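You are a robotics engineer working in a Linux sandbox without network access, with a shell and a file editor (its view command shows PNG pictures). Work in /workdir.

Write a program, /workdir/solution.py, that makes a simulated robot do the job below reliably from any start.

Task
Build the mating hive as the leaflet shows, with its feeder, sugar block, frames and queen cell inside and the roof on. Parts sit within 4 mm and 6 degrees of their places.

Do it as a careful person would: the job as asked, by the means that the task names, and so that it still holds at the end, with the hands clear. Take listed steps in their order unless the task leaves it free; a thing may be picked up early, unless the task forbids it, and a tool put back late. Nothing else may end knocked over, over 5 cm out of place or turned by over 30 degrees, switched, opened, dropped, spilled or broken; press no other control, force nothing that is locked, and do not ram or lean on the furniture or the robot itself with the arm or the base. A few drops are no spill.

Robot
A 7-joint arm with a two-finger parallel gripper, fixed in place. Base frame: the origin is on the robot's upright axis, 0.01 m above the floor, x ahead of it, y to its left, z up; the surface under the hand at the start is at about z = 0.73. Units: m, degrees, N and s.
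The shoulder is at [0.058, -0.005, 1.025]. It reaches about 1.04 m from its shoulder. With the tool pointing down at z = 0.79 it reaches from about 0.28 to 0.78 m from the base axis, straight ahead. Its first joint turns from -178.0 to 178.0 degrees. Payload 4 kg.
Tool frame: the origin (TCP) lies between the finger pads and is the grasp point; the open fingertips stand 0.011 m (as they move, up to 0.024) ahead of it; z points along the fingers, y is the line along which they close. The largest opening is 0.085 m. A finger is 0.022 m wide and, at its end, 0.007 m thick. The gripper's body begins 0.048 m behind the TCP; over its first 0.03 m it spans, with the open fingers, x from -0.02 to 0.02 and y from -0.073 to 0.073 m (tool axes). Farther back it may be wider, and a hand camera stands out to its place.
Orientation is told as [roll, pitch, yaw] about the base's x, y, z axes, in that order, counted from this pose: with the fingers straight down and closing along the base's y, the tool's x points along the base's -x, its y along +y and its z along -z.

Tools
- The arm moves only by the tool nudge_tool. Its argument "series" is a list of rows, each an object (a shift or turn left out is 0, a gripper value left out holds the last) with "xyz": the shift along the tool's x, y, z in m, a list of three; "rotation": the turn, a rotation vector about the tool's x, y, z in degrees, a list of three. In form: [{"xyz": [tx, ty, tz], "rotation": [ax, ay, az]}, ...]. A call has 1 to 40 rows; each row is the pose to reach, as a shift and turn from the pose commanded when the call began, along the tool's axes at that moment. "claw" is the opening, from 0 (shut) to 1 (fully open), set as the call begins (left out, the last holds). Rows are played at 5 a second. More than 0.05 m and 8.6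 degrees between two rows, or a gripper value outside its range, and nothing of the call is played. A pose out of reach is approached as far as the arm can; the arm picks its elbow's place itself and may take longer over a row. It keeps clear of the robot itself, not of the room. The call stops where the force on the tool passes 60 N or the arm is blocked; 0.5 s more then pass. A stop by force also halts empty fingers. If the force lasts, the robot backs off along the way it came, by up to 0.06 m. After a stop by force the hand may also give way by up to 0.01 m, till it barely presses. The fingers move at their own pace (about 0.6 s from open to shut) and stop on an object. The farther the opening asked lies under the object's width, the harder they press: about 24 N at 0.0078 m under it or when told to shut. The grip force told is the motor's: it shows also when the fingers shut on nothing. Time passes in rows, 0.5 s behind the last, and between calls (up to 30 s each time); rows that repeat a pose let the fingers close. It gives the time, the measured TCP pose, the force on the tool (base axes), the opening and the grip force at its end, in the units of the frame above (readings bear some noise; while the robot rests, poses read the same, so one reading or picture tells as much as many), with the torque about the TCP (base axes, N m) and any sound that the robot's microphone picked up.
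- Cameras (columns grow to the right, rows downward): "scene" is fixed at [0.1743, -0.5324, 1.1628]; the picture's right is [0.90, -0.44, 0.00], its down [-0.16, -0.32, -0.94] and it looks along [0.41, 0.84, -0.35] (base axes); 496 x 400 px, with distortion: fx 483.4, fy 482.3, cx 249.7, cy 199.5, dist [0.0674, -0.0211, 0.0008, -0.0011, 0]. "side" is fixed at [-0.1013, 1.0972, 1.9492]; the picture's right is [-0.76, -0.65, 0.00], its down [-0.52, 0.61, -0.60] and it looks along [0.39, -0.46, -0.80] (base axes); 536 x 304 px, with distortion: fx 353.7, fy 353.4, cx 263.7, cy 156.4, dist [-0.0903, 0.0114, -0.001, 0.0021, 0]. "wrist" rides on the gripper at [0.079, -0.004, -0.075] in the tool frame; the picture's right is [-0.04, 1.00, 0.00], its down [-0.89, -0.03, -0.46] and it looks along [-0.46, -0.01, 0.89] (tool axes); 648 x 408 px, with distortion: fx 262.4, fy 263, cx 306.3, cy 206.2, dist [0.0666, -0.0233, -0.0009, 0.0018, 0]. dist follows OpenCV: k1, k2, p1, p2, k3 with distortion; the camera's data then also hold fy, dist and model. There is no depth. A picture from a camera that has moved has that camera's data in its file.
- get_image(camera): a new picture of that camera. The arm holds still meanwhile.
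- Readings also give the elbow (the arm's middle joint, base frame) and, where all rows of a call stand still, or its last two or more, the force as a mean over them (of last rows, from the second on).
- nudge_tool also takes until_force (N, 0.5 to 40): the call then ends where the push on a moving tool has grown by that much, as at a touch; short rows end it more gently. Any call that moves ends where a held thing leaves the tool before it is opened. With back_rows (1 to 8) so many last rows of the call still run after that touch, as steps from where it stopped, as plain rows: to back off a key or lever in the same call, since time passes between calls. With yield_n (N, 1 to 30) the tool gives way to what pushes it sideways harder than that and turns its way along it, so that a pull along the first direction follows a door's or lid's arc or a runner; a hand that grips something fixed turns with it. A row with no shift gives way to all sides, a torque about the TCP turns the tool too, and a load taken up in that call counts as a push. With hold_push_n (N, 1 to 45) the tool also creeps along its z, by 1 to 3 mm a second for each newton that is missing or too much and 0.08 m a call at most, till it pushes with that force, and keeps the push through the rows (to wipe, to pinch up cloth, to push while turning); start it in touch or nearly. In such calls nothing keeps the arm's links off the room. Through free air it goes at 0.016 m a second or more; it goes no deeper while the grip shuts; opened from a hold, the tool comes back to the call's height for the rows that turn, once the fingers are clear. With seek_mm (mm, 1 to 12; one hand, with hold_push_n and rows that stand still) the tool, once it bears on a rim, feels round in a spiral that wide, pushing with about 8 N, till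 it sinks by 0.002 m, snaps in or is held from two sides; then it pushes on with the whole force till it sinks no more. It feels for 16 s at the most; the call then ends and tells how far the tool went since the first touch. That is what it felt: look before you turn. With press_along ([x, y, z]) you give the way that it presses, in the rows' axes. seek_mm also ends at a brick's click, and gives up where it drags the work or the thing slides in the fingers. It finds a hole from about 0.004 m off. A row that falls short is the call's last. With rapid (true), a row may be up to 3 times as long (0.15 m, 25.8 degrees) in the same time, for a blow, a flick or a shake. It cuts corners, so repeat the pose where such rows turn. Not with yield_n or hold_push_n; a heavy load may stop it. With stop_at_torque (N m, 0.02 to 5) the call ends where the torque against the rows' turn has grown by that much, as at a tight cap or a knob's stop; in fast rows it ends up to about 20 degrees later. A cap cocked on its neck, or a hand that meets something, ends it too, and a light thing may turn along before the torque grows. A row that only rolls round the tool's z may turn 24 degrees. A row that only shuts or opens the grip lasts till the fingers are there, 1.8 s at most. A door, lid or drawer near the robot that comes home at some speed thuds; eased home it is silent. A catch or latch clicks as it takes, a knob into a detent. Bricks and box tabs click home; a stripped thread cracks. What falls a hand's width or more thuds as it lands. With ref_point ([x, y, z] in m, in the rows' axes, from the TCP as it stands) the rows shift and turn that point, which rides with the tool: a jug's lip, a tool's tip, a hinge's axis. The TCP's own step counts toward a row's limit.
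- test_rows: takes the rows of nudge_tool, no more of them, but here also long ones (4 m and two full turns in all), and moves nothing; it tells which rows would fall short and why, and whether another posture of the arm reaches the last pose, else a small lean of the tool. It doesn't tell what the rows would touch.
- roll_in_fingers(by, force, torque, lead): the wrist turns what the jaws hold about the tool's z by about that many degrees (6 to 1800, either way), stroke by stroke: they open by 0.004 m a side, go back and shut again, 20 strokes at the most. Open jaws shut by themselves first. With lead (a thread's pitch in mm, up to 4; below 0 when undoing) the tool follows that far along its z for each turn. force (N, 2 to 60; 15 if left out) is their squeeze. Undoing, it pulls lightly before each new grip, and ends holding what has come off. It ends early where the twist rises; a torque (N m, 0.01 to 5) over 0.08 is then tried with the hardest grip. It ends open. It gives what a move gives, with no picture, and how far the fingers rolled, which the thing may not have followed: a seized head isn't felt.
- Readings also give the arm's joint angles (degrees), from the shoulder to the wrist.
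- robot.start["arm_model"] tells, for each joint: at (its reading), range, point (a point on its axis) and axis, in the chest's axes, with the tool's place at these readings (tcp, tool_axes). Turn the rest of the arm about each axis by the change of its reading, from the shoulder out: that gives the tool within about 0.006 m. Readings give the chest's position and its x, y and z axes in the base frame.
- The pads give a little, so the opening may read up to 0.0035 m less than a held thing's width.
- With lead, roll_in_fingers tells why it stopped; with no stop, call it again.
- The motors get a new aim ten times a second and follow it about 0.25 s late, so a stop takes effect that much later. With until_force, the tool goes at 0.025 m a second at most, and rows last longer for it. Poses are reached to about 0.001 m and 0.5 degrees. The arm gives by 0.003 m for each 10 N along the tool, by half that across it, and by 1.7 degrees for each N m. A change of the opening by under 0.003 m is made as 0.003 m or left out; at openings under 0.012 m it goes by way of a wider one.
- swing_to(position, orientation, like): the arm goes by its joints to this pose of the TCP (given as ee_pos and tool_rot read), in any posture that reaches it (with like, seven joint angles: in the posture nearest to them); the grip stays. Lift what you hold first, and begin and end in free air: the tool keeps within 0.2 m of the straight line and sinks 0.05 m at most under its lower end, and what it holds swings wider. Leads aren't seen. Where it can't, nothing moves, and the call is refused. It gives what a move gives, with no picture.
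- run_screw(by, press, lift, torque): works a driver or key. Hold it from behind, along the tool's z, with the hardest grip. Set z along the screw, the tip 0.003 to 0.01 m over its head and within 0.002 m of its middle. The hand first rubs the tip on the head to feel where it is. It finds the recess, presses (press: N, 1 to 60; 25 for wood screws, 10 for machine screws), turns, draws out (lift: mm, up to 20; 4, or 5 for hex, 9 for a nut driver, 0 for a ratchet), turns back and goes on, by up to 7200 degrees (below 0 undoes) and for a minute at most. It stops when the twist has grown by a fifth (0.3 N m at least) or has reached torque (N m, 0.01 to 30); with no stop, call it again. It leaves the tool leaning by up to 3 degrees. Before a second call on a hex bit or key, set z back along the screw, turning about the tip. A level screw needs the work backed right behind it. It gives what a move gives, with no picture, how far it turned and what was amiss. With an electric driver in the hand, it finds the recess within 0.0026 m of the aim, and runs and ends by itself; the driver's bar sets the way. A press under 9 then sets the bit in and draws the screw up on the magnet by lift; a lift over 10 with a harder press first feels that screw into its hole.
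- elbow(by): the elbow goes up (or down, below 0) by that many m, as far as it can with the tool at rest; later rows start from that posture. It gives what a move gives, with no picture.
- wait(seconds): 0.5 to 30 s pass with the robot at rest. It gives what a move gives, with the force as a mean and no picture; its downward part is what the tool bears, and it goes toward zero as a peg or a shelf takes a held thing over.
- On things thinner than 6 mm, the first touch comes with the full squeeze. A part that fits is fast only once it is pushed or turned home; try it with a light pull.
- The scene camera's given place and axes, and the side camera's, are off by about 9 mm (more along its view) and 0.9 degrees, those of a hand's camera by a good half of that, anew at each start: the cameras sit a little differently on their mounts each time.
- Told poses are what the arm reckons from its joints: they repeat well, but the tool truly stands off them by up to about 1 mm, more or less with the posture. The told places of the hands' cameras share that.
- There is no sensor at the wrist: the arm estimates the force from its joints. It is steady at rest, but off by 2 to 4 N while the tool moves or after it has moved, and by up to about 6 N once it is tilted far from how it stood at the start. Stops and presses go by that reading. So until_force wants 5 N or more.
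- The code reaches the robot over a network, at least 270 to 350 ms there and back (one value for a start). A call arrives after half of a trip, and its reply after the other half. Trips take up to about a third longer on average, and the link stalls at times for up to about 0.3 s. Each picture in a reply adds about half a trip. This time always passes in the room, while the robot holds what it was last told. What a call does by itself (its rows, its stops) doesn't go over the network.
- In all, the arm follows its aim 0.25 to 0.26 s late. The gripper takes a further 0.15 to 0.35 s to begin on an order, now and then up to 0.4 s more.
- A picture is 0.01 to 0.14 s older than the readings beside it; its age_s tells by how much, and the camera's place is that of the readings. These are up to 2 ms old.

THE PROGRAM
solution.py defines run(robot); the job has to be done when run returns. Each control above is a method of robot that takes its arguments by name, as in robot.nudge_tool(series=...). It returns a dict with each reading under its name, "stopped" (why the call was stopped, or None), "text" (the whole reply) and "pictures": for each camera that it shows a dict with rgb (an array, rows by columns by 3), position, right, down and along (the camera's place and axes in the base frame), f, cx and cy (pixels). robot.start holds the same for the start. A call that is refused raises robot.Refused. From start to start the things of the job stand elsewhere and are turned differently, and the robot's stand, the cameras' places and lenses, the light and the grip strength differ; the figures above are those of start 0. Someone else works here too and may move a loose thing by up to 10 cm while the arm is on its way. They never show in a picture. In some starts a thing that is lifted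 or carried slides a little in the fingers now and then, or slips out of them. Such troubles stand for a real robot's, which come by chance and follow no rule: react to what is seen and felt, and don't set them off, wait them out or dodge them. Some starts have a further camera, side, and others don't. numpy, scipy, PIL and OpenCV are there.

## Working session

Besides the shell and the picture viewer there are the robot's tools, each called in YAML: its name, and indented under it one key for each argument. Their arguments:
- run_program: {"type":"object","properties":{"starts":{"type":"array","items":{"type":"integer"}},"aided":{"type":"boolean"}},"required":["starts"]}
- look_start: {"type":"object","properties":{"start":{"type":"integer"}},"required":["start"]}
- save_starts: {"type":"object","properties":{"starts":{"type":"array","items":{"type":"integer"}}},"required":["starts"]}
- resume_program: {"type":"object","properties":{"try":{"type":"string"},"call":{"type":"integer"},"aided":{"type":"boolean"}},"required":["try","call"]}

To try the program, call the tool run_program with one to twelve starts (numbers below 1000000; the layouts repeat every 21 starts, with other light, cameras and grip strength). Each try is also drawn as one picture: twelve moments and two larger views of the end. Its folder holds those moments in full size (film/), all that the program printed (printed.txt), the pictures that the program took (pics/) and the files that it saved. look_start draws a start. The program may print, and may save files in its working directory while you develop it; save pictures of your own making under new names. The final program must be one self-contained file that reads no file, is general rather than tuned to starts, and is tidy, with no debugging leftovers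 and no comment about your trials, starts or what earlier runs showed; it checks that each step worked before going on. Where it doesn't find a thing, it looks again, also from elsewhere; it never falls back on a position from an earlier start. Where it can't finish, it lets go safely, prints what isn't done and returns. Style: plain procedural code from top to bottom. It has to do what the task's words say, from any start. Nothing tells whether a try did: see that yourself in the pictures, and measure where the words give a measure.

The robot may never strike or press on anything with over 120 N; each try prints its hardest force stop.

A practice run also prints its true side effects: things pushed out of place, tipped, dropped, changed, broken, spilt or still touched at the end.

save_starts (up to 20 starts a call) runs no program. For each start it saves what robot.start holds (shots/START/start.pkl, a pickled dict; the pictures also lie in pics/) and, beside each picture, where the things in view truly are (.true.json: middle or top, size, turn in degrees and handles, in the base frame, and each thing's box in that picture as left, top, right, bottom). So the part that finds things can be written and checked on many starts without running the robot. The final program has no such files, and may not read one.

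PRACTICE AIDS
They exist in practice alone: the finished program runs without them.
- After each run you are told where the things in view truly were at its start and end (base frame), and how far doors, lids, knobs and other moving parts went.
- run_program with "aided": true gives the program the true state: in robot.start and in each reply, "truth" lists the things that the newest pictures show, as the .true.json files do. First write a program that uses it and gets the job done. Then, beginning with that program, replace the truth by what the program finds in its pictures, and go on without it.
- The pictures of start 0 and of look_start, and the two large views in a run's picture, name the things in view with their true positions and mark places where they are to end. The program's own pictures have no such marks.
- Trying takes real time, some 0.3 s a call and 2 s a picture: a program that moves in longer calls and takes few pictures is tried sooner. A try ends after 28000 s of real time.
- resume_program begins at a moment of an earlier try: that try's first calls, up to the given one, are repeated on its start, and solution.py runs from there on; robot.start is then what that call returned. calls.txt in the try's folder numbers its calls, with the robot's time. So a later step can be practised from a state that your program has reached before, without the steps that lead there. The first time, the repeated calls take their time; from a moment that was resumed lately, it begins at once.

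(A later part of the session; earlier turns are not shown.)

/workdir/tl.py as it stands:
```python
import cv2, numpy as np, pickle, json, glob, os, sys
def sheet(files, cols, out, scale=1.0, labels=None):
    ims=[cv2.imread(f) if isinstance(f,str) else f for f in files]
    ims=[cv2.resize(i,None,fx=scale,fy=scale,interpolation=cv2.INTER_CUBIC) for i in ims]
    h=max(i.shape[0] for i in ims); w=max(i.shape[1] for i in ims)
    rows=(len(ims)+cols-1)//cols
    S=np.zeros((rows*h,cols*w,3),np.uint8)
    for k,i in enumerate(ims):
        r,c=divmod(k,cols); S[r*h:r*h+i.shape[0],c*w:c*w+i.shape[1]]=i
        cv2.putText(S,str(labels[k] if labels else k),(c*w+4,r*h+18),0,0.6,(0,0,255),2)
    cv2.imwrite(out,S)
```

```bash
cd /workdir; python3 -c "
from tl import *
sheet([f'runs/003_start6/pics/000_{c}.png' for c in ('scene','wrist','side')],2,'v/a.png',1.5)
sheet([f'shots/{i}/pics/000_wrist.png' for i in range(12)],3,'v/b.png')
for i in range(21):
    T={}
    for c in ('scene','wrist','side'):
        f=f'shots/{i}/pics/000_{c}.true.json'
        if os.path.exists(f):
            for t in json.load(open(f))['things']: T[(t['name'],tuple(t['centre']))]=t
    print('--',i)
    print('  '.join(f\"{t['name'].split()[-1] if t['name']!='plug block' else 'plugb'}({t['centre'][0]:.2f},{t['centre'][1]:.2f},{t['yaw']:.0f})\" for t in T.values()))
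"
```

```text
-- 0
floor(0.53,0.48,-89)  wall(0.73,0.09,114)  wall(0.77,0.11,114)  wall(0.62,0.06,114)  wall(0.59,0.14,114)  frame(0.60,0.10,114)  frame(0.64,0.03,114)  frame(0.67,-0.05,114)  excluder(0.65,-0.01,114)  feeder(0.35,0.54,-75)  block(0.66,0.26,103)  cover(0.40,-0.01,-77)  cell(0.33,0.35,-125)  bung(0.36,0.24,13)  roof(0.42,0.79,-142)  stand(0.67,0.07,-66)
-- 1
floor(0.66,-0.02,46)  wall(0.74,0.26,70)  wall(0.78,0.25,70)  wall(0.64,0.32,70)  wall(0.67,0.39,70)  frame(0.65,0.36,70)  frame(0.63,0.28,70)  frame(0.60,0.21,70)  excluder(0.61,0.24,70)  feeder(0.43,-0.12,-146)  block(0.50,0.15,157)  cover(0.47,-0.30,-79)  cell(0.39,0.10,-112)  bung(0.43,0.01,-57)  roof(0.69,-0.32,-178)  plugb(0.43,0.03,-93)
-- 2
floor(0.65,-0.08,83)  wall(0.72,0.19,83)  wall(0.76,0.18,-96)  wall(0.61,0.22,83)  wall(0.62,0.30,83)  frame(0.62,0.26,83)  frame(0.61,0.18,83)  frame(0.60,0.10,83)  excluder(0.60,0.14,-99)  feeder(0.47,-0.06,-103)  block(0.41,-0.14,-2)  cover(0.48,-0.41,92)  cell(0.45,0.05,-39)  bung(0.49,-0.25,-103)  roof(0.67,-0.46,-81)  plugb(0.49,-0.24,-83)
-- 3
floor(0.64,0.01,-60)  wall(0.63,0.37,103)  wall(0.67,0.38,103)  wall(0.50,0.44,103)  wall(0.52,0.36,103)  frame(0.51,0.40,103)  frame(0.53,0.32,103)  frame(0.55,0.24,103)  excluder(0.54,0.28,-79)  feeder(0.44,-0.12,-177)  block(0.45,0.10,127)  cover(0.52,-0.34,93)  cell(0.44,-0.04,-87)  bung(0.52,-0.08,-136)  roof(0.71,-0.30,-79)  stand(0.57,0.35,-77)
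-- 4
floor(0.62,0.01,-82)  wall(0.54,0.38,151)  wall(0.54,0.43,144)  wall(0.46,0.32,147)  wall(0.39,0.36,147)  frame(0.42,0.34,147)  frame(0.49,0.30,147)  frame(0.56,0.25,147)  excluder(0.53,0.28,147)  feeder(0.51,-0.07,4)  block(0.73,0.08,-161)  cover(0.52,-0.26,109)  cell(0.45,-0.01,-16)  bung(0.44,0.07,13)  roof(0.76,-0.28,119)
-- 5
floor(0.76,-0.03,90)  wall(0.76,0.36,110)  wall(0.80,0.37,110)  wall(0.62,0.41,110)  wall(0.65,0.34,110)  frame(0.63,0.37,110)  frame(0.66,0.30,110)  frame(0.69,0.22,110)  excluder(0.68,0.26,110)  feeder(0.62,-0.14,-173)  block(0.92,0.17,-121)  cover(0.68,-0.33,-95)  cell(0.64,0.13,-137)  bung(0.61,0.07,-71)  roof(0.90,-0.37,-98)  plugb(0.59,0.07,8)
-- 6
floor(0.41,0.41,-25)  wall(0.20,0.64,145)  wall(0.22,0.68,145)  wall(0.05,0.61,-35)  wall(0.12,0.56,-35)  frame(0.09,0.59,145)  frame(0.15,0.54,145)  frame(0.22,0.49,145)  excluder(0.18,0.52,145)  feeder(0.46,0.52,66)  block(0.23,0.31,127)  cover(0.60,0.11,-32)  cell(0.64,0.49,-89)  bung(0.38,0.20,-139)  roof(0.82,0.28,70)  plugb(0.37,0.22,-47)
-- 7
floor(0.71,-0.10,-105)  wall(0.80,0.21,79)  wall(0.85,0.20,79)  wall(0.70,0.25,79)  wall(0.71,0.33,79)  frame(0.71,0.29,79)  frame(0.69,0.21,79)  frame(0.68,0.13,79)  excluder(0.68,0.17,-100)  feeder(0.51,0.19,145)  block(0.44,-0.00,-120)  cover(0.45,-0.35,-89)  cell(0.34,-0.32,92)  bung(0.43,-0.17,62)  roof(0.63,-0.44,72)  stand(0.74,0.22,-101)
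-- 8
floor(0.56,0.20,-163)  wall(0.64,0.46,96)  wall(0.69,0.47,96)  wall(0.52,0.55,97)  wall(0.53,0.47,-84)  frame(0.53,0.51,96)  frame(0.54,0.43,-84)  frame(0.55,0.35,96)  excluder(0.54,0.39,96)  feeder(0.40,0.07,-3)  block(0.43,0.31,-166)  cover(0.48,-0.29,-87)  cell(0.42,-0.15,-37)  bung(0.44,-0.04,-93)  roof(0.67,-0.14,-69)  plugb(0.46,-0.05,152)
-- 9
floor(0.68,0.02,-78)  wall(0.64,0.32,100)  wall(0.69,0.32,100)  wall(0.53,0.32,100)  wall(0.52,0.40,-79)  frame(0.53,0.36,-81)  frame(0.54,0.28,100)  frame(0.55,0.20,100)  excluder(0.55,0.24,100)  feeder(0.82,-0.11,-25)  block(0.48,0.09,-22)  cover(0.58,-0.35,-49)  cell(0.55,-0.12,-175)  bung(0.51,-0.08,-168)  roof(0.83,-0.27,-179)  plugb(0.51,-0.06,-97)
-- 10
floor(0.69,-0.10,-101)  wall(0.71,0.24,78)  wall(0.78,0.22,80)  wall(0.65,0.34,-100)  wall(0.63,0.27,-100)  frame(0.64,0.30,80)  frame(0.62,0.23,80)  frame(0.61,0.15,80)  excluder(0.62,0.19,79)  feeder(0.49,0.09,-14)  block(0.56,-0.01,-1)  cover(0.56,-0.39,76)  cell(0.82,-0.10,-29)  bung(0.53,-0.20,-80)  roof(0.82,-0.46,-134)  plugb(0.54,-0.18,-117)
-- 11
floor(0.77,0.06,-177)  wall(0.67,0.39,98)  wall(0.72,0.40,98)  wall(0.55,0.47,98)  wall(0.56,0.39,98)  frame(0.56,0.43,98)  frame(0.57,0.35,98)  frame(0.58,0.27,98)  excluder(0.57,0.31,98)  feeder(0.71,-0.11,-70)  block(0.57,-0.07,16)  cover(0.61,-0.32,-89)  cell(0.49,-0.02,16)  bung(0.55,0.09,122)  roof(0.81,-0.37,105)  plugb(0.53,0.09,-3)
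-- 12
floor(0.66,0.11,118)  wall(0.60,0.48,102)  wall(0.65,0.49,102)  wall(0.47,0.55,-78)  wall(0.49,0.47,-78)  frame(0.48,0.51,102)  frame(0.50,0.43,102)  frame(0.51,0.36,102)  excluder(0.51,0.40,102)  feeder(0.39,0.19,159)  block(0.48,0.04,11)  cover(0.52,-0.19,-78)  cell(0.44,-0.05,-96)  bung(0.35,0.30,-175)  roof(0.78,-0.22,-26)  plugb(0.34,0.32,-59)
-- 13
floor(0.63,0.12,-83)  wall(0.61,0.48,105)  wall(0.65,0.49,105)  wall(0.50,0.47,105)  wall(0.48,0.55,105)  frame(0.49,0.51,105)  frame(0.51,0.43,105)  frame(0.53,0.35,105)  excluder(0.52,0.39,105)  feeder(0.79,0.09,12)  block(0.45,0.15,-176)  cover(0.65,-0.34,122)  cell(0.52,-0.14,-26)  bung(0.51,-0.07,-65)  roof(0.93,-0.20,-35)
-- 14
floor(0.62,-0.24,169)  wall(0.72,-0.01,80)  wall(0.77,-0.00,79)  wall(0.63,0.13,79)  wall(0.62,0.05,79)  frame(0.63,0.09,79)  frame(0.61,0.01,79)  frame(0.60,-0.07,79)  excluder(0.60,-0.03,79)  feeder(0.41,0.01,42)  block(0.41,-0.11,76)  cover(0.49,-0.52,-91)  cell(0.38,-0.20,73)  bung(0.43,-0.23,70)  roof(0.68,-0.53,80)  plugb(0.44,-0.21,-99)
-- 15
floor(0.75,-0.14,83)  wall(0.81,0.19,89)  wall(0.85,0.18,89)  wall(0.70,0.28,89)  wall(0.71,0.20,89)  frame(0.70,0.24,89)  frame(0.69,0.16,89)  frame(0.69,0.08,89)  excluder(0.69,0.12,-93)  feeder(0.55,-0.12,147)  block(0.54,0.21,-21)  cover(0.49,-0.44,-111)  cell(0.54,0.01,-66)  bung(0.48,-0.21,-72)  roof(0.73,-0.40,-17)
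-- 16
floor(0.63,-0.07,-68)  wall(0.58,0.24,95)  wall(0.62,0.25,95)  wall(0.47,0.25,95)  wall(0.46,0.33,-85)  frame(0.46,0.29,95)  frame(0.47,0.21,95)  frame(0.48,0.13,95)  excluder(0.47,0.17,-86)  feeder(0.76,-0.01,-132)  block(0.48,-0.18,-5)  cover(0.58,-0.47,-78)  cell(0.85,-0.18,-112)  bung(0.74,0.11,-112)  roof(0.75,-0.43,-84)  stand(0.52,0.24,-85)
-- 17
floor(0.58,-0.23,-111)  wall(0.69,0.11,93)  wall(0.73,0.11,93)  wall(0.57,0.20,-87)  wall(0.58,0.12,-87)  frame(0.57,0.16,93)  frame(0.58,0.08,93)  frame(0.58,0.00,93)  excluder(0.58,0.04,-86)  feeder(0.45,-0.17,141)  block(0.73,-0.29,-128)  cover(0.39,-0.45,-113)  cell(0.49,-0.09,101)  bung(0.43,-0.04,152)  roof(0.57,-0.54,-110)  plugb(0.43,-0.06,78)
-- 18
floor(0.64,0.05,-166)  wall(0.66,0.45,107)  wall(0.72,0.46,109)  wall(0.54,0.50,109)  wall(0.57,0.43,-71)  frame(0.56,0.47,109)  frame(0.58,0.39,109)  frame(0.61,0.32,109)  excluder(0.60,0.35,108)  feeder(0.42,-0.01,178)  block(0.38,0.27,8)  cover(0.50,-0.21,109)  cell(0.59,-0.10,47)  bung(0.41,0.18,-75)  roof(0.69,-0.23,-93)  plugb(0.42,0.16,123)
-- 19
floor(0.74,-0.09,99)  wall(0.81,0.20,87)  wall(0.86,0.20,87)  wall(0.71,0.31,87)  wall(0.71,0.23,87)  frame(0.71,0.27,87)  frame(0.70,0.19,87)  frame(0.70,0.11,87)  excluder(0.70,0.15,87)  feeder(0.60,-0.06,-39)  block(0.56,0.10,-70)  cover(0.48,-0.42,-99)  cell(0.45,-0.26,-64)  bung(0.55,-0.28,21)  roof(0.71,-0.39,-83)  stand(0.76,0.21,-93)
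-- 20
floor(0.62,-0.24,-110)  wall(0.75,0.07,89)  wall(0.80,0.07,89)  wall(0.64,0.09,89)  wall(0.65,0.17,89)  frame(0.65,0.13,89)  frame(0.64,0.05,89)  frame(0.64,-0.03,89)  excluder(0.64,0.01,89)  feeder(0.42,-0.27,-15)  block(0.45,-0.05,-19)  cover(0.42,-0.51,-130)  cell(0.73,-0.26,-117)  bung(0.51,-0.15,-37)  roof(0.64,-0.62,-108)  stand(0.69,0.07,-91)
```

View /workdir/v/a.png

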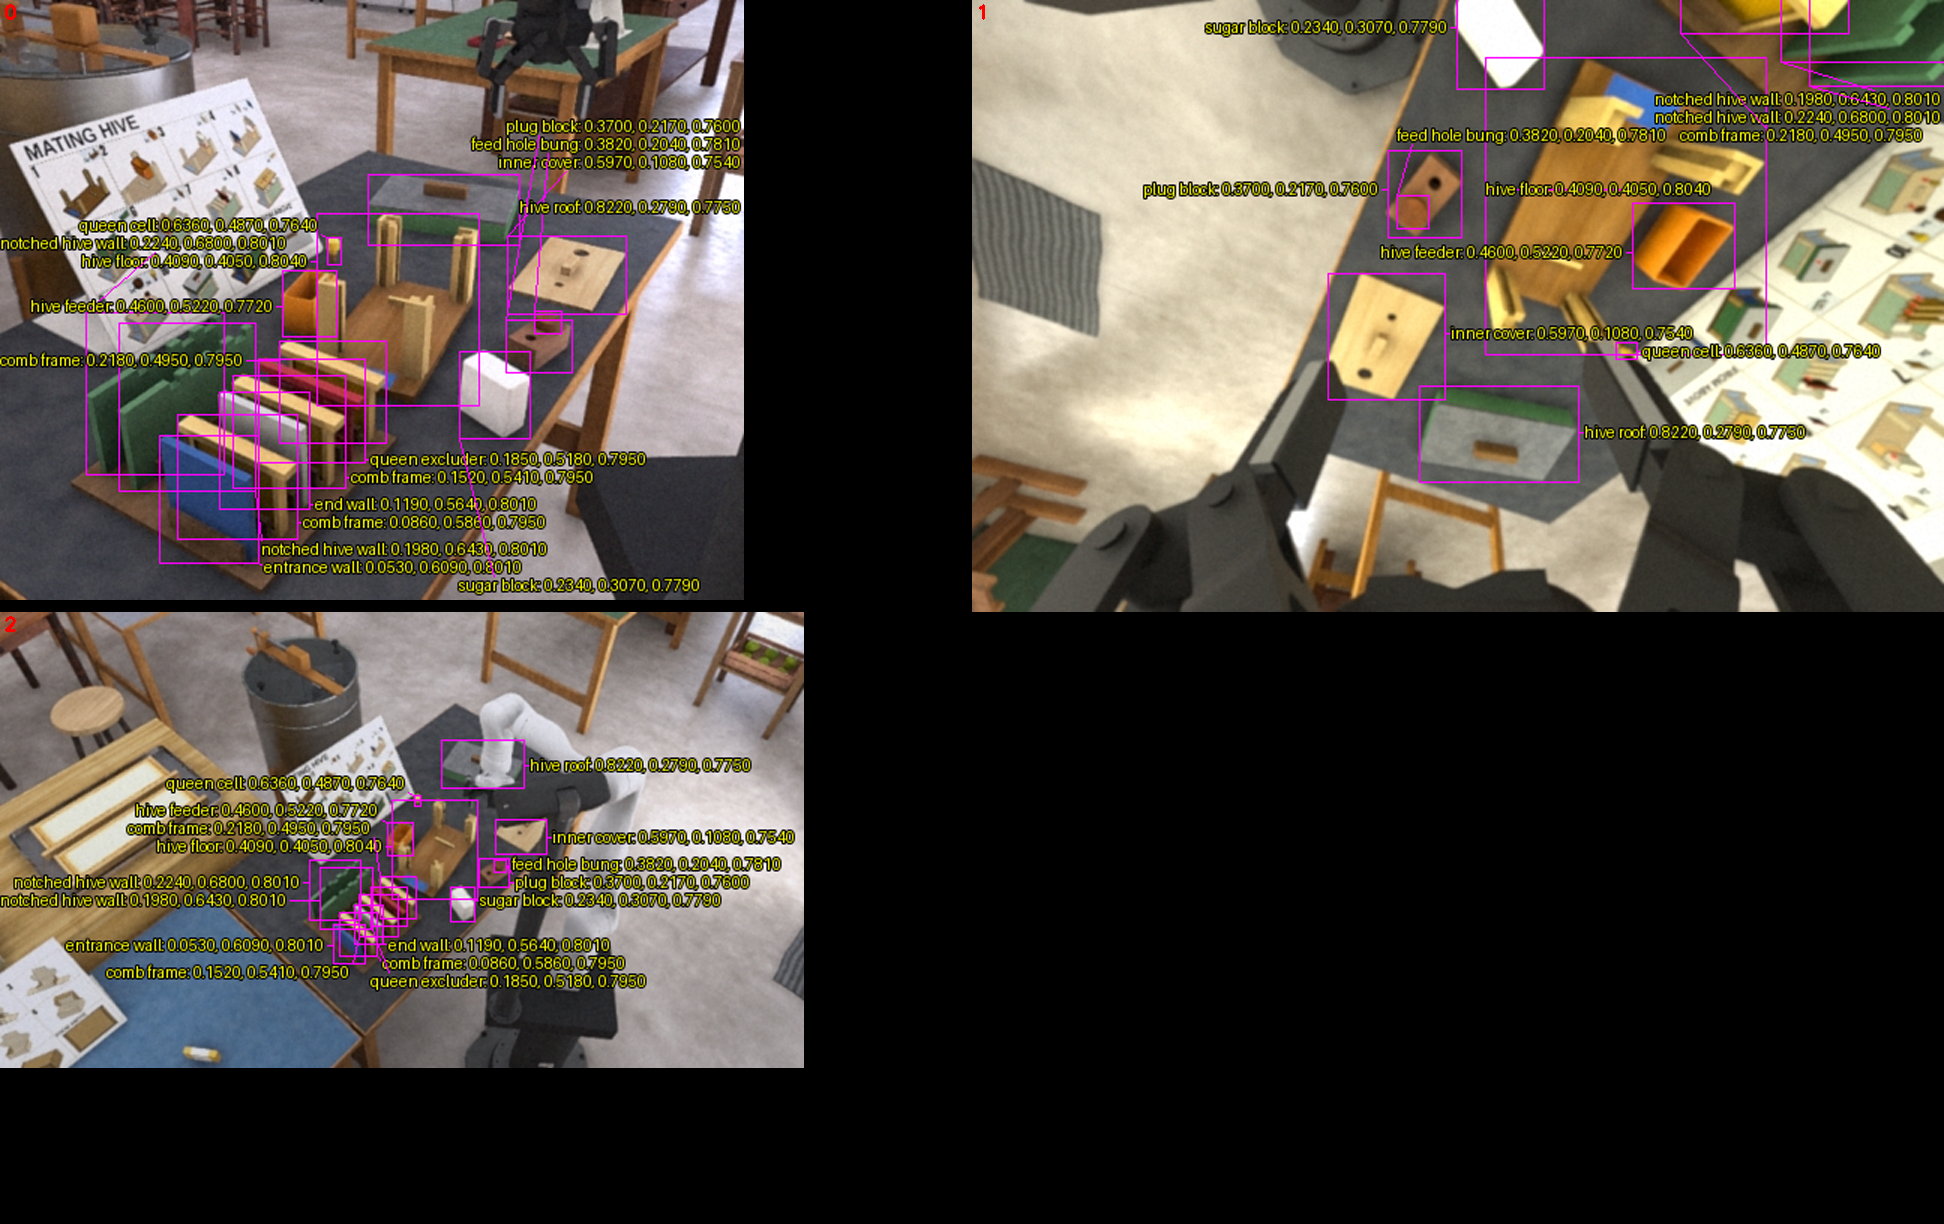

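```bash
cd /workdir; cat >> tl.py <<'E'
def cam_R(p):
    R=np.array([p['right'],p['down'],p['along']],float)
    U,_,V=np.linalg.svd(R); return U@V
def proj(p,X):
    X=np.atleast_2d(X); c=(X-np.array(p['position']))@cam_R(p).T
    x=c[:,0]/c[:,2]; y=c[:,1]/c[:,2]; k1,k2,p1,p2,k3=p['dist']; r=x*x+y*y
    g=1+k1*r+k2*r*r+k3*r**3
    return np.c_[p['f']*(x*g+2*p1*x*y+p2*(r+2*x*x))+p['cx'], p['fy']*(y*g+p1*(r+2*y*y)+2*p2*x*y)+p['cy']]
def ray(p,uv):
    K=np.array([[p['f'],0,p['cx']],[0,p['fy'],p['cy']],[0,0,1]])
    n=cv2.undistortPointsIter(np.array(uv,float).reshape(-1,1,2),K,np.array(p['dist'],float),None,None,(3,50,1e-9)).reshape(-1,2)
    return np.c_[n,np.ones(len(n))]@cam_R(p)
def onz(p,uv,z):
    d=ray(p,uv); o=np.array(p['position']); return o+d*((z-o[2])/d[:,2])[:,None]
def load(f):
    p=json.load(open(f.replace('.png','.json'))); p['rgb']=cv2.imread(f)[:,:,::-1].copy(); return p
def start(i): return pickle.load(open(f'shots/{i}/start.pkl','rb'))
def truth(i):
    T={}
    for c in ('scene','wrist','side'):
        f=f'shots/{i}/pics/000_{c}.true.json'
        if os.path.exists(f):
            for t in json.load(open(f))['things']: T[(t['name'],tuple(t['centre']))]=t
    return list(T.values())
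E
python3 -c "
from tl import *
p=start(6)['pictures']['scene']
print(onz(p,[[216,166],[75,242]],0.745))
a,b=onz(p,[[216,166],[75,242]],0.745)
u=(a-b)/np.linalg.norm(a-b); print(np.linalg.norm(a-b),u)
for q,uv in ((b,[7,97]),(a,[165,52])):
    d=ray(p,[uv])[0]; o=p['position']; t=(q-o)@u/(d@u); print(o+t*d, o+t*d-q)
"

```

```text
[[0.71283376 0.51640667 0.745     ]
 [0.38090476 0.79617919 0.745     ]]
0.4341077356238613 [ 0.76462356 -0.64447717  0.        ]
[0.46559494 0.89665771 1.01487353] [0.08469018 0.10047852 0.26987353]
[0.81329892 0.63560101 1.01207526] [0.10046516 0.11919434 0.26707526]
```

```bash
cd /workdir; cat > lib0.py <<'E'
import numpy as np, cv2, pickle, json
from scipy.spatial.transform import Rotation as Rot
R0=np.diag([-1.,1,-1])
S={}
def rmat(rpy): return Rot.from_euler('xyz',rpy,degrees=True).as_matrix()@R0
def note(r):
    S['p']=np.array(r['ee_pos']); S['R']=rmat(r['tool_rot']); S['r']=r; return r
def move(robot,p,R,step=0.04,astep=8,**kw):
    p0,Ra=S['p'],S['R']
    d=Ra.T@(np.array(p)-p0); rv=Rot.from_matrix(Ra.T@R).as_rotvec(degrees=True)
    n=int(max(1,np.ceil(np.linalg.norm(d)/step),np.ceil(np.linalg.norm(rv)/astep)))
    rows=[{'xyz':(d*k/n).tolist(),'rotation':(rv*k/n).tolist()} for k in range(1,n+1)]
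    r=note(robot.nudge_tool(series=rows,**kw))
    print('move',np.round(p,4),'->',r['ee_pos'],r['tool_rot'],r['stopped'],r['wrist_force'],list(r.get('pictures',{})), r['t'])
    return r
def campose(c,look,hdir):
    "tool pose that puts wrist camera at c looking along look; hdir: picture's down"
    a=np.array(look,float); a/=np.linalg.norm(a)
    d=np.array(hdir,float); d-=a*(a@d); d/=np.linalg.norm(d)
    Rc=np.array([np.cross(d,a),d,a]).T
    R=Rc@S['Rtc'].T
    return np.array(c)-R@S['ptc'],R
def init(robot):
    note(robot.start); w=robot.start['pictures']['wrist']
    Rc=np.array([w['right'],w['down'],w['along']]).T
    U,_,V=np.linalg.svd(Rc); Rc=U@V
    S['Rtc']=S['R'].T@Rc; S['ptc']=S['R'].T@(w['position']-S['p'])
E
cat lib0.py > solution.py; cat >> solution.py <<'E'
def run(robot):
    init(robot)
    print(robot.start.keys()); print(robot.start.get('truth'))
    c=np.array([0.593,0.711,0.88]); u=np.array([0.7646,-0.6445,0]); f=np.array([0.6445,0.7646,0])
    t=np.radians(28); up=f*np.sin(t)+np.array([0,0,np.cos(t)]); n=-f*np.cos(t)+np.array([0,0,np.sin(t)])
    for (a,b,d) in [(0,0.03,0.26),(-0.12,0.11,0.16),(0,0.11,0.16),(0.12,0.11,0.16),(0.12,0.03,0.16),(0,0.03,0.16),(-0.12,0.03,0.16),(-0.1,-0.02,0.17),(0,-0.02,0.17),(0.1,-0.02,0.17)]:
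        p,R=campose(c+a*u+b*up+d*n,-n,up)
        r=move(robot,p,R)
        print(r['text'])
        r=robot.get_image(camera='wrist')
        print(r.keys(), r['text'])
E
```

```text
(no output)
```

run_program:
  starts: [6]
  aided: true

```text
start 6: the program ran to its end; ended at 27 s after 20 calls; force stops 0; side effects: none; picture: runs/004_start6/film.png
truly, at the start (base frame, m): hive floor middle [0.409, 0.405, 0.804], turned -25.0 degrees; notched hive wall middle [0.198, 0.643, 0.801], turned 145.0 degrees; notched hive wall middle [0.224, 0.68, 0.801], turned 145.0 degrees; entrance wall middle [0.053, 0.609, 0.801], turned -35.0 degrees; end wall middle [0.119, 0.564, 0.801], turned -35.0 degrees; comb frame middle [0.086, 0.586, 0.795], turned 145.0 degrees; comb frame middle [0.152, 0.541, 0.795], turned 145.0 degrees; comb frame middle [0.218, 0.495, 0.795], turned 145.0 degrees; queen excluder middle [0.185, 0.518, 0.795], turned 145.0 degrees; hive feeder middle [0.46, 0.522, 0.772], turned 66.0 degrees; sugar block middle [0.234, 0.307, 0.779], turned 127.0 degrees; inner cover middle [0.597, 0.108, 0.754], turned -32.0 degrees; queen cell middle [0.636, 0.487, 0.764], turned -89.0 degrees; feed hole bung middle [0.382, 0.204, 0.781], turned -139.0 degrees; hive roof middle [0.822, 0.279, 0.775], turned 70.0 degrees; plug block middle [0.37, 0.217, 0.76], turned -47.0 degrees
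truly, at the end (base frame, m): hive floor middle [0.409, 0.405, 0.804], turned -25.0 degrees; notched hive wall middle [0.198, 0.643, 0.801], turned 145.0 degrees; notched hive wall middle [0.224, 0.68, 0.801], turned 145.0 degrees; entrance wall middle [0.053, 0.609, 0.801], turned -35.0 degrees; end wall middle [0.119, 0.564, 0.801], turned -35.0 degrees; comb frame middle [0.086, 0.586, 0.795], turned 145.0 degrees; comb frame middle [0.152, 0.541, 0.795], turned 145.0 degrees; comb frame middle [0.218, 0.495, 0.795], turned 145.0 degrees; queen excluder middle [0.185, 0.518, 0.795], turned 145.0 degrees; hive feeder middle [0.46, 0.522, 0.772], turned 66.0 degrees; sugar block middle [0.234, 0.307, 0.779], turned 127.0 degrees; inner cover middle [0.597, 0.108, 0.754], turned -32.0 degrees; queen cell middle [0.636, 0.487, 0.764], turned -89.0 degrees; feed hole bung middle [0.382, 0.204, 0.781], turned -139.0 degrees; hive roof middle [0.822, 0.279, 0.775], turned 70.0 degrees; leaflet middle [0.572, 0.708, 0.875], turned -37.0 degrees
-> [0.5555, 0.7187, 0.9633] [-3.3, -32.5, 55.8] None [0.9, 0.2, -0.2] [] 19.5
t: 19.5
ee_pos: [0.5555, 0.7187, 0.9633]
tool_rot: [-3.3, -32.5, 55.8]
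wrist_force: [0.9, 0.2, -0.2]
moment: [-0.06, 0.29, -0.05]
gripper_width: 0.0852
grasp_force: 0.0
joint angles: [56.6, 75.6, -106.2, 3.2, 111.1, 73.1, 174.9]
elbow: [0.2949, 0.332, 1.1352]
out of reach, approached as far as the arm can: row 2 (row 2: joint 4, 7 at its end (1 is at the shoulder); short by 0.022 m and 1.0 degrees)
joints allow a turn about the tool's z of: [350.0, 0.0]
chest position: [0.0001, -0.0, 1.0248]
chest axes: [[1.0, 0.0001, 0.0], [-0.0001, 1.0, 0.0], [0.0, 0.0, 1.0]]
dict_keys(['stopped', 'text', 'taken', 'truth', 'pictures']) taken
move [0.4871 0.7428 0.918 ] -> [0.487, 0.7427, 0.9169] [-3.4, -31.7, 55.7] None [-0.7, 0.7, 1.2] [] 21.6
t: 21.6
ee_pos: [0.487, 0.7427, 0.9169]
tool_rot: [-3.4, -31.7, 55.7]
wrist_force: [-0.7, 0.7, 1.2]
moment: [-0.13, 0.12, -0.18]
gripper_width: 0.0852
grasp_force: 0.0
joint angles: [52.7, 81.3, -105.4, 26.5, 115.7, 76.8, 155.9]
elbow: [0.322, 0.3221, 1.0941]
joints allow a turn about the tool's z of: [330.0, -20.0]
chest position: [0.0001, -0.0, 1.0248]
chest axes: [[1.0, 0.0, 0.0], [0.0, 1.0, 0.0], [0.0, 0.0, 1.0]]
dict_keys(['stopped', 'text', 'taken', 'truth', 'pictures']) taken
move [0.5635 0.6784 0.918 ] -> [0.5642, 0.6793, 0.9184] [-2.8, -31.3, 56.0] None [0.1, -0.3, 0.2] [] 24.3
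t: 24.3
ee_pos: [0.5642, 0.6793, 0.9184]
tool_rot: [-2.8, -31.3, 56.0]
wrist_force: [0.1, -0.3, 0.2]
moment: [-0.07, 0.08, -0.02]
gripper_width: 0.0852
grasp_force: 0.0
joint angles: [41.5, 82.1, -107.6, 33.3, 112.9, 77.3, 161.1]
elbow: [0.3811, 0.265, 1.0889]
joints allow a turn about the tool's z of: [340.0, -10.0]
chest position: [0.0001, -0.0, 1.0248]
chest axes: [[1.0, 0.0, 0.0], [0.0, 1.0, 0.0], [0.0, 0.0, 1.0]]
dict_keys(['stopped', 'text', 'taken', 'truth', 'pictures']) taken
move [0.64   0.6139 0.918 ] -> [0.6397, 0.6143, 0.9175] [-3.3, -31.5, 56.2] None [0.0, -0.3, 0.1] [] 26.5
t: 26.5
ee_pos: [0.6397, 0.6143, 0.9175]
tool_rot: [-3.3, -31.5, 56.2]
wrist_force: [0.0, -0.3, 0.1]
moment: [-0.05, 0.04, -0.12]
gripper_width: 0.0852
grasp_force: 0.1
joint angles: [33.1, 82.7, -109.2, 34.3, 111.0, 76.4, 168.7]
elbow: [0.417, 0.216, 1.0841]
joints allow a turn about the tool's z of: [350.0, 0.0]
chest position: [0.0001, -0.0, 1.0248]
chest axes: [[1.0, -0.0001, 0.0], [0.0001, 1.0, 0.0], [0.0, 0.0, 1.0]]
dict_keys(['stopped', 'text', 'taken', 'truth', 'pictures']) taken
```

```bash
cd /workdir; ls runs/004_start6 runs/004_start6/pics; head -c 6000 runs/004_start6/printed.txt | cut -c1-400; cat runs/004_start6/calls.txt | cut -c1-200|head; python3 -c "
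from tl import *
fs=sorted(glob.glob('runs/004_start6/pics/*wrist.png'))
sheet(fs[1:],3,'v/a.png')
"
```

```text
runs/004_start6:
calls.txt
film
film.png
pics
printed.txt
solution.py

runs/004_start6/pics:
000_scene.json
000_scene.png
000_side.json
000_side.png
000_wrist.json
000_wrist.png
002_wrist.json
002_wrist.png
005_wrist.json
005_wrist.png
007_wrist.json
007_wrist.png
009_wrist.json
009_wrist.png
012_wrist.json
012_wrist.png
014_wrist.json
014_wrist.png
016_wrist.json
016_wrist.png
019_wrist.json
019_wrist.png
021_wrist.json
021_wrist.png
023_wrist.json
023_wrist.png
dict_keys(['stopped', 'text', 't', 'ee_pos', 'tool_rot', 'wrist_force', 'moment', 'gripper_width', 'grasp_force', 'joint angles', 'elbow', 'chest position', 'chest axes', 'truth', 'pictures', 'arm_model'])
[{'name': 'hive floor', 'centre': [0.409, 0.405, 0.804], 'size': [0.268, 0.146, 0.122], 'yaw': -25.0, 'tilt': 0, 'foot_top_z': [0.743, 0.865]}, {'name': 'notched hive wall', 'centre': [0.198, 0.643, 0.801], 'size': [0.191, 0.009, 0.1], 'yaw': 145.0, 'tilt': 0, 'foot_top_z': [0.751, 0.851]}, {'name': 'notched hive wall', 'centre': [0.224, 0.68, 0.801], 'size': [0.191, 0.009, 0.1], 'yaw': 145.0, 'ti
move [0.5275 0.6356 1.0044] -> [0.5279, 0.6348, 1.0046] [-3.2, -31.6, 55.8] None [-0.3, 0.3, 0.3] [] 3.7
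t: 3.7
ee_pos: [0.5279, 0.6348, 1.0046]
tool_rot: [-3.2, -31.6, 55.8]
wrist_force: [-0.3, 0.3, 0.3]
moment: [-0.05, 0.02, -0.1]
gripper_width: 0.0852
grasp_force: 0.1
joint angles: [47.0, 49.9, -20.7, 47.9, 24.0, 53.5, 169.5]
elbow: [0.2829, 0.2309, 1.2969]
joints allow a turn about the tool's z of: [360.0, -10.0]
chest position: [0.0001, -0.0, 1.0248]
chest axes: [[1.0, 0.0, 0.0], [0.0, 1.0, 0.0], [0.0, 0.0, 1.0]]
dict_keys(['stopped', 'text', 'taken', 'truth', 'pictures']) taken
move [0.5168 0.8091 1.028 ] -> [0.5215, 0.716, 1.0137] [-3.1, -31.7, 56.1] None [0.6, -0.1, 1.0] [] 8.3
t: 8.3
ee_pos: [0.5215, 0.716, 1.0137]
tool_rot: [-3.1, -31.7, 56.1]
wrist_force: [0.6, -0.1, 1.0]
moment: [-0.11, 0.16, -0.01]
gripper_width: 0.0852
grasp_force: 0.1
joint angles: [58.6, 70.3, -45.2, 1.3, 50.0, 77.4, 175.9]
elbow: [0.2722, 0.333, 1.1711]
out of reach, approached as far as the arm can: row 3 (row 3: joint 4, 7 at its end (1 is at the shoulder); short by 0.024 m and 0.0 degrees)
joints allow a turn about the tool's z of: [350.0, 0.0]
chest position: [0.0001, -0.0, 1.0248]
chest axes: [[1.0, 0.0, 0.0], [0.0, 1.0, 0.0], [0.0, 0.0, 1.0]]
dict_keys(['stopped', 'text', 'taken', 'truth', 'pictures']) taken
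move [0.6086 0.7318 1.028 ] -> [0.5243, 0.7159, 1.0152] [-3.1, -32.0, 56.1] None [0.0, 0.4, 1.0] [] 10.2
t: 10.2
ee_pos: [0.5243, 0.7159, 1.0152]
tool_rot: [-3.1, -32.0, 56.1]
wrist_force: [0.0, 0.4, 1.0]
moment: [-0.19, 0.27, -0.06]
gripper_width: 0.0852
grasp_force: 0.0
joint angles: [58.5, 70.2, -45.2, 1.2, 49.9, 77.2, 176.2]
elbow: [0.272, 0.332, 1.1711]
out of reach, approached as far as the arm can: row 1 (row 1: joint 4, 7 at its end (1 is at the shoulder); short by 0.027 m and 0.0 degrees)
joints allow a turn about the tool's z of: [350.0, 0.0]
chest position: [0.0001, -0.0, 1.0248]
chest axes: [[1.0, 0.0, 0.0], [0.0, 1.0, 0.0], [0.0, 0.0, 1.0]]
dict_keys(['stopped', 'text', 'taken', 'truth', 'pictures']) taken
move [0.7003 0.6545 1.028 ] -> [0.5251, 0.7148, 1.0149] [-3.2, -31.8, 56.1] None [-0.3, 0.4, 1.0] [] 12.0
t: 12.0
ee_pos: [0.5251, 0.7148, 1.0149]
tool_rot: [-3.2, -31.8, 56.1]
wrist_force: [-0.3, 0.4, 1.0]
moment: [-0.23, 0.21, -0.17]
gripper_width: 0.0852
grasp_force: 0.0
joint angles: [58.4, 70.2, -45.2, 1.2, 49.8, 77.3, 176.3]
elbow: [0.273, 0.3319, 1.1708]
out of reach, approached as far as the arm can: row 1 (row 1: joint 4, 7 at its end (1 is at the shoulder); short by 0.036 m and 0.0 degrees)
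joints allow a turn about the tool's z of: [350.0, 0.0]
chest position: [0.0001, -0.0, 1.0248]
chest axes: [[1.0, 0.0, 0.0], [0.0, 1.0, 0.0], [0.0, 0.0, 1.0]]
dict_keys(['stopped', 'text', 'taken', 'truth', 'pictures']) taken
move [0.6761 0.6257 0.9574] -> [0.6043, 0.6655, 0.9838] [-3.2, -31.8, 56.2] None [0.7, -0.2, 0.2] [] 15.0
t: 15.0
ee_pos: [0.6043, 0.6655, 0.9838]
tool_rot: [-3.2, -31.8, 56.2]
wrist_force: [0.7, -0.2, 0.2]
moment: [0.1, 0.38, -0.04]
gripper_width: 0.0852
grasp_force: 0.0
joint angles: [46.7, 74.0, -97.6, 11.8, 98.9, 75.7, 176.5]
elbow: [0.3447, 0.2841, 1.1471]
out of reach, approached as far as the arm can: row 3 (row 3: joint 7 at its end (1 is at the shoulder); short by 0.013 m and 0.0 degrees)
joints allow a turn about the tool's z of: [350.0, 0.0]
chest position: [0.0001, -0.0, 1.0248]
chest axes: [[1.0, -0.0001, 0.0], [0.0001, 1.0, 0.0], [0.0, 0.0, 1.0]]
dict_keys(['stopped', 'text', 'taken', 'truth
1 3.7 s nudge_tool
2 4.0 s get_image
3 8.3 s nudge_tool
4 8.7 s get_image
5 10.2 s nudge_tool
6 10.6 s get_image
7 12.0 s nudge_tool
8 12.4 s get_image
9 15.0 s nudge_tool
10 15.3 s get_image
```

View /workdir/v/a.png

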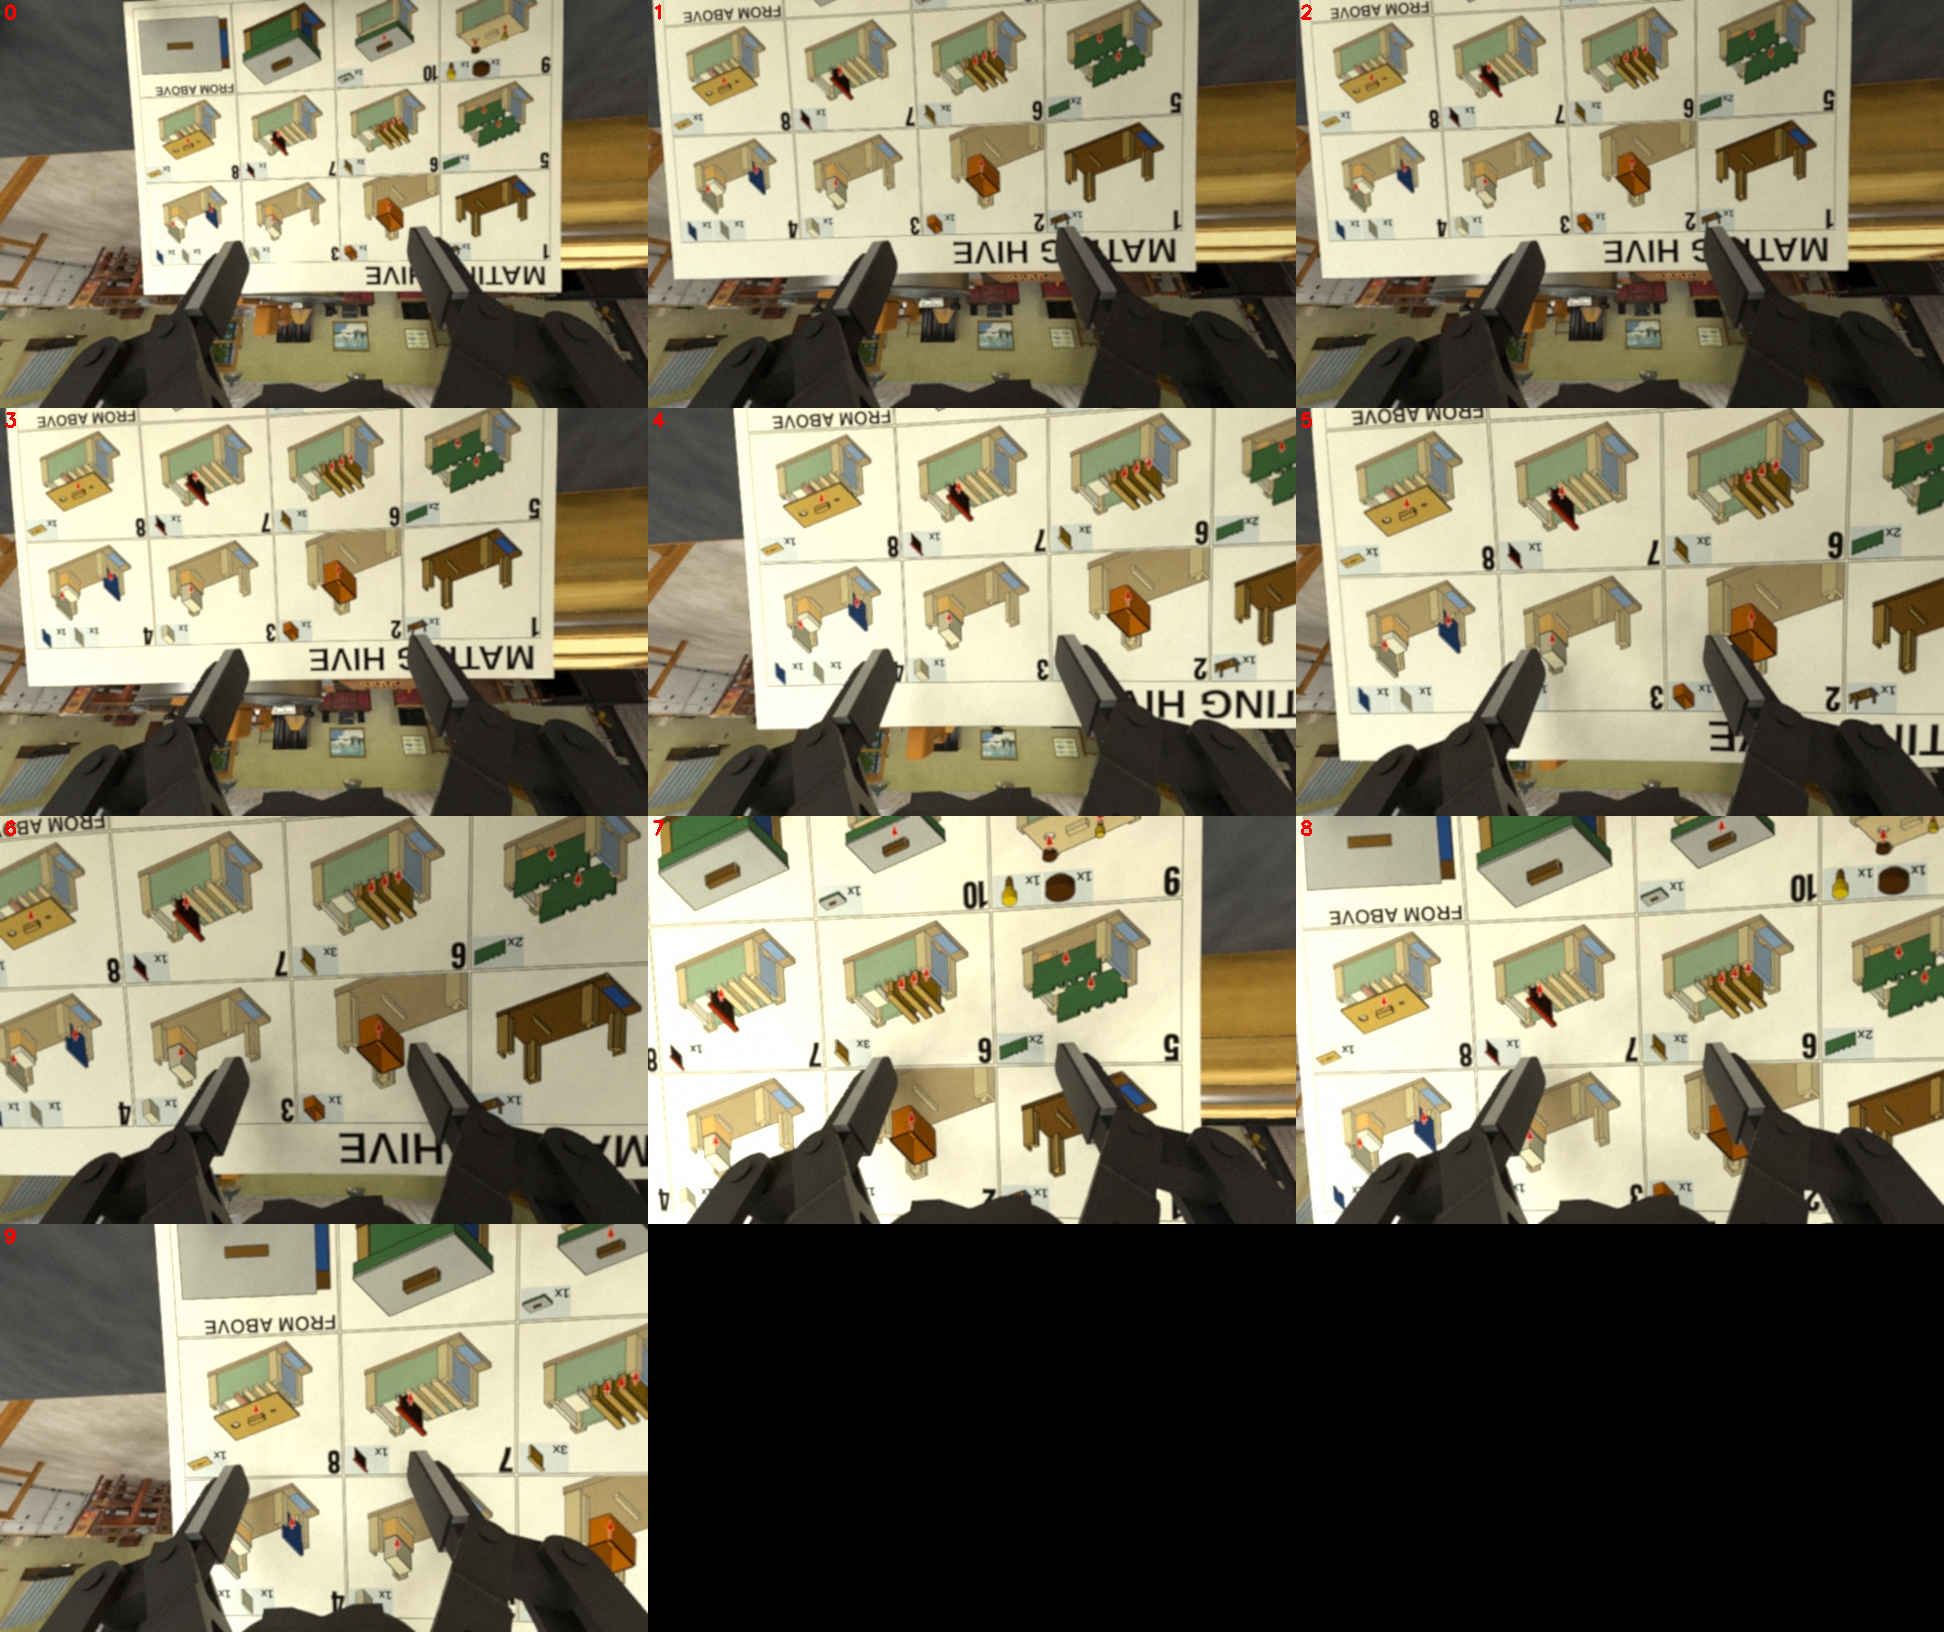

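```bash
cd /workdir; python3 -c "
from tl import *
fs=sorted(glob.glob('runs/004_start6/pics/*wrist.png'))[1:]
r=lambda k,a,b,c,d: cv2.imread(fs[k])[a:b,c:d][::-1,::-1].copy()
sheet([r(6,0,320,0,648),r(7,0,260,0,560)],1,'v/a.png',3)
sheet([r(0,0,110,120,570)],1,'v/b.png',4)
"
```

```text
(no output)
```

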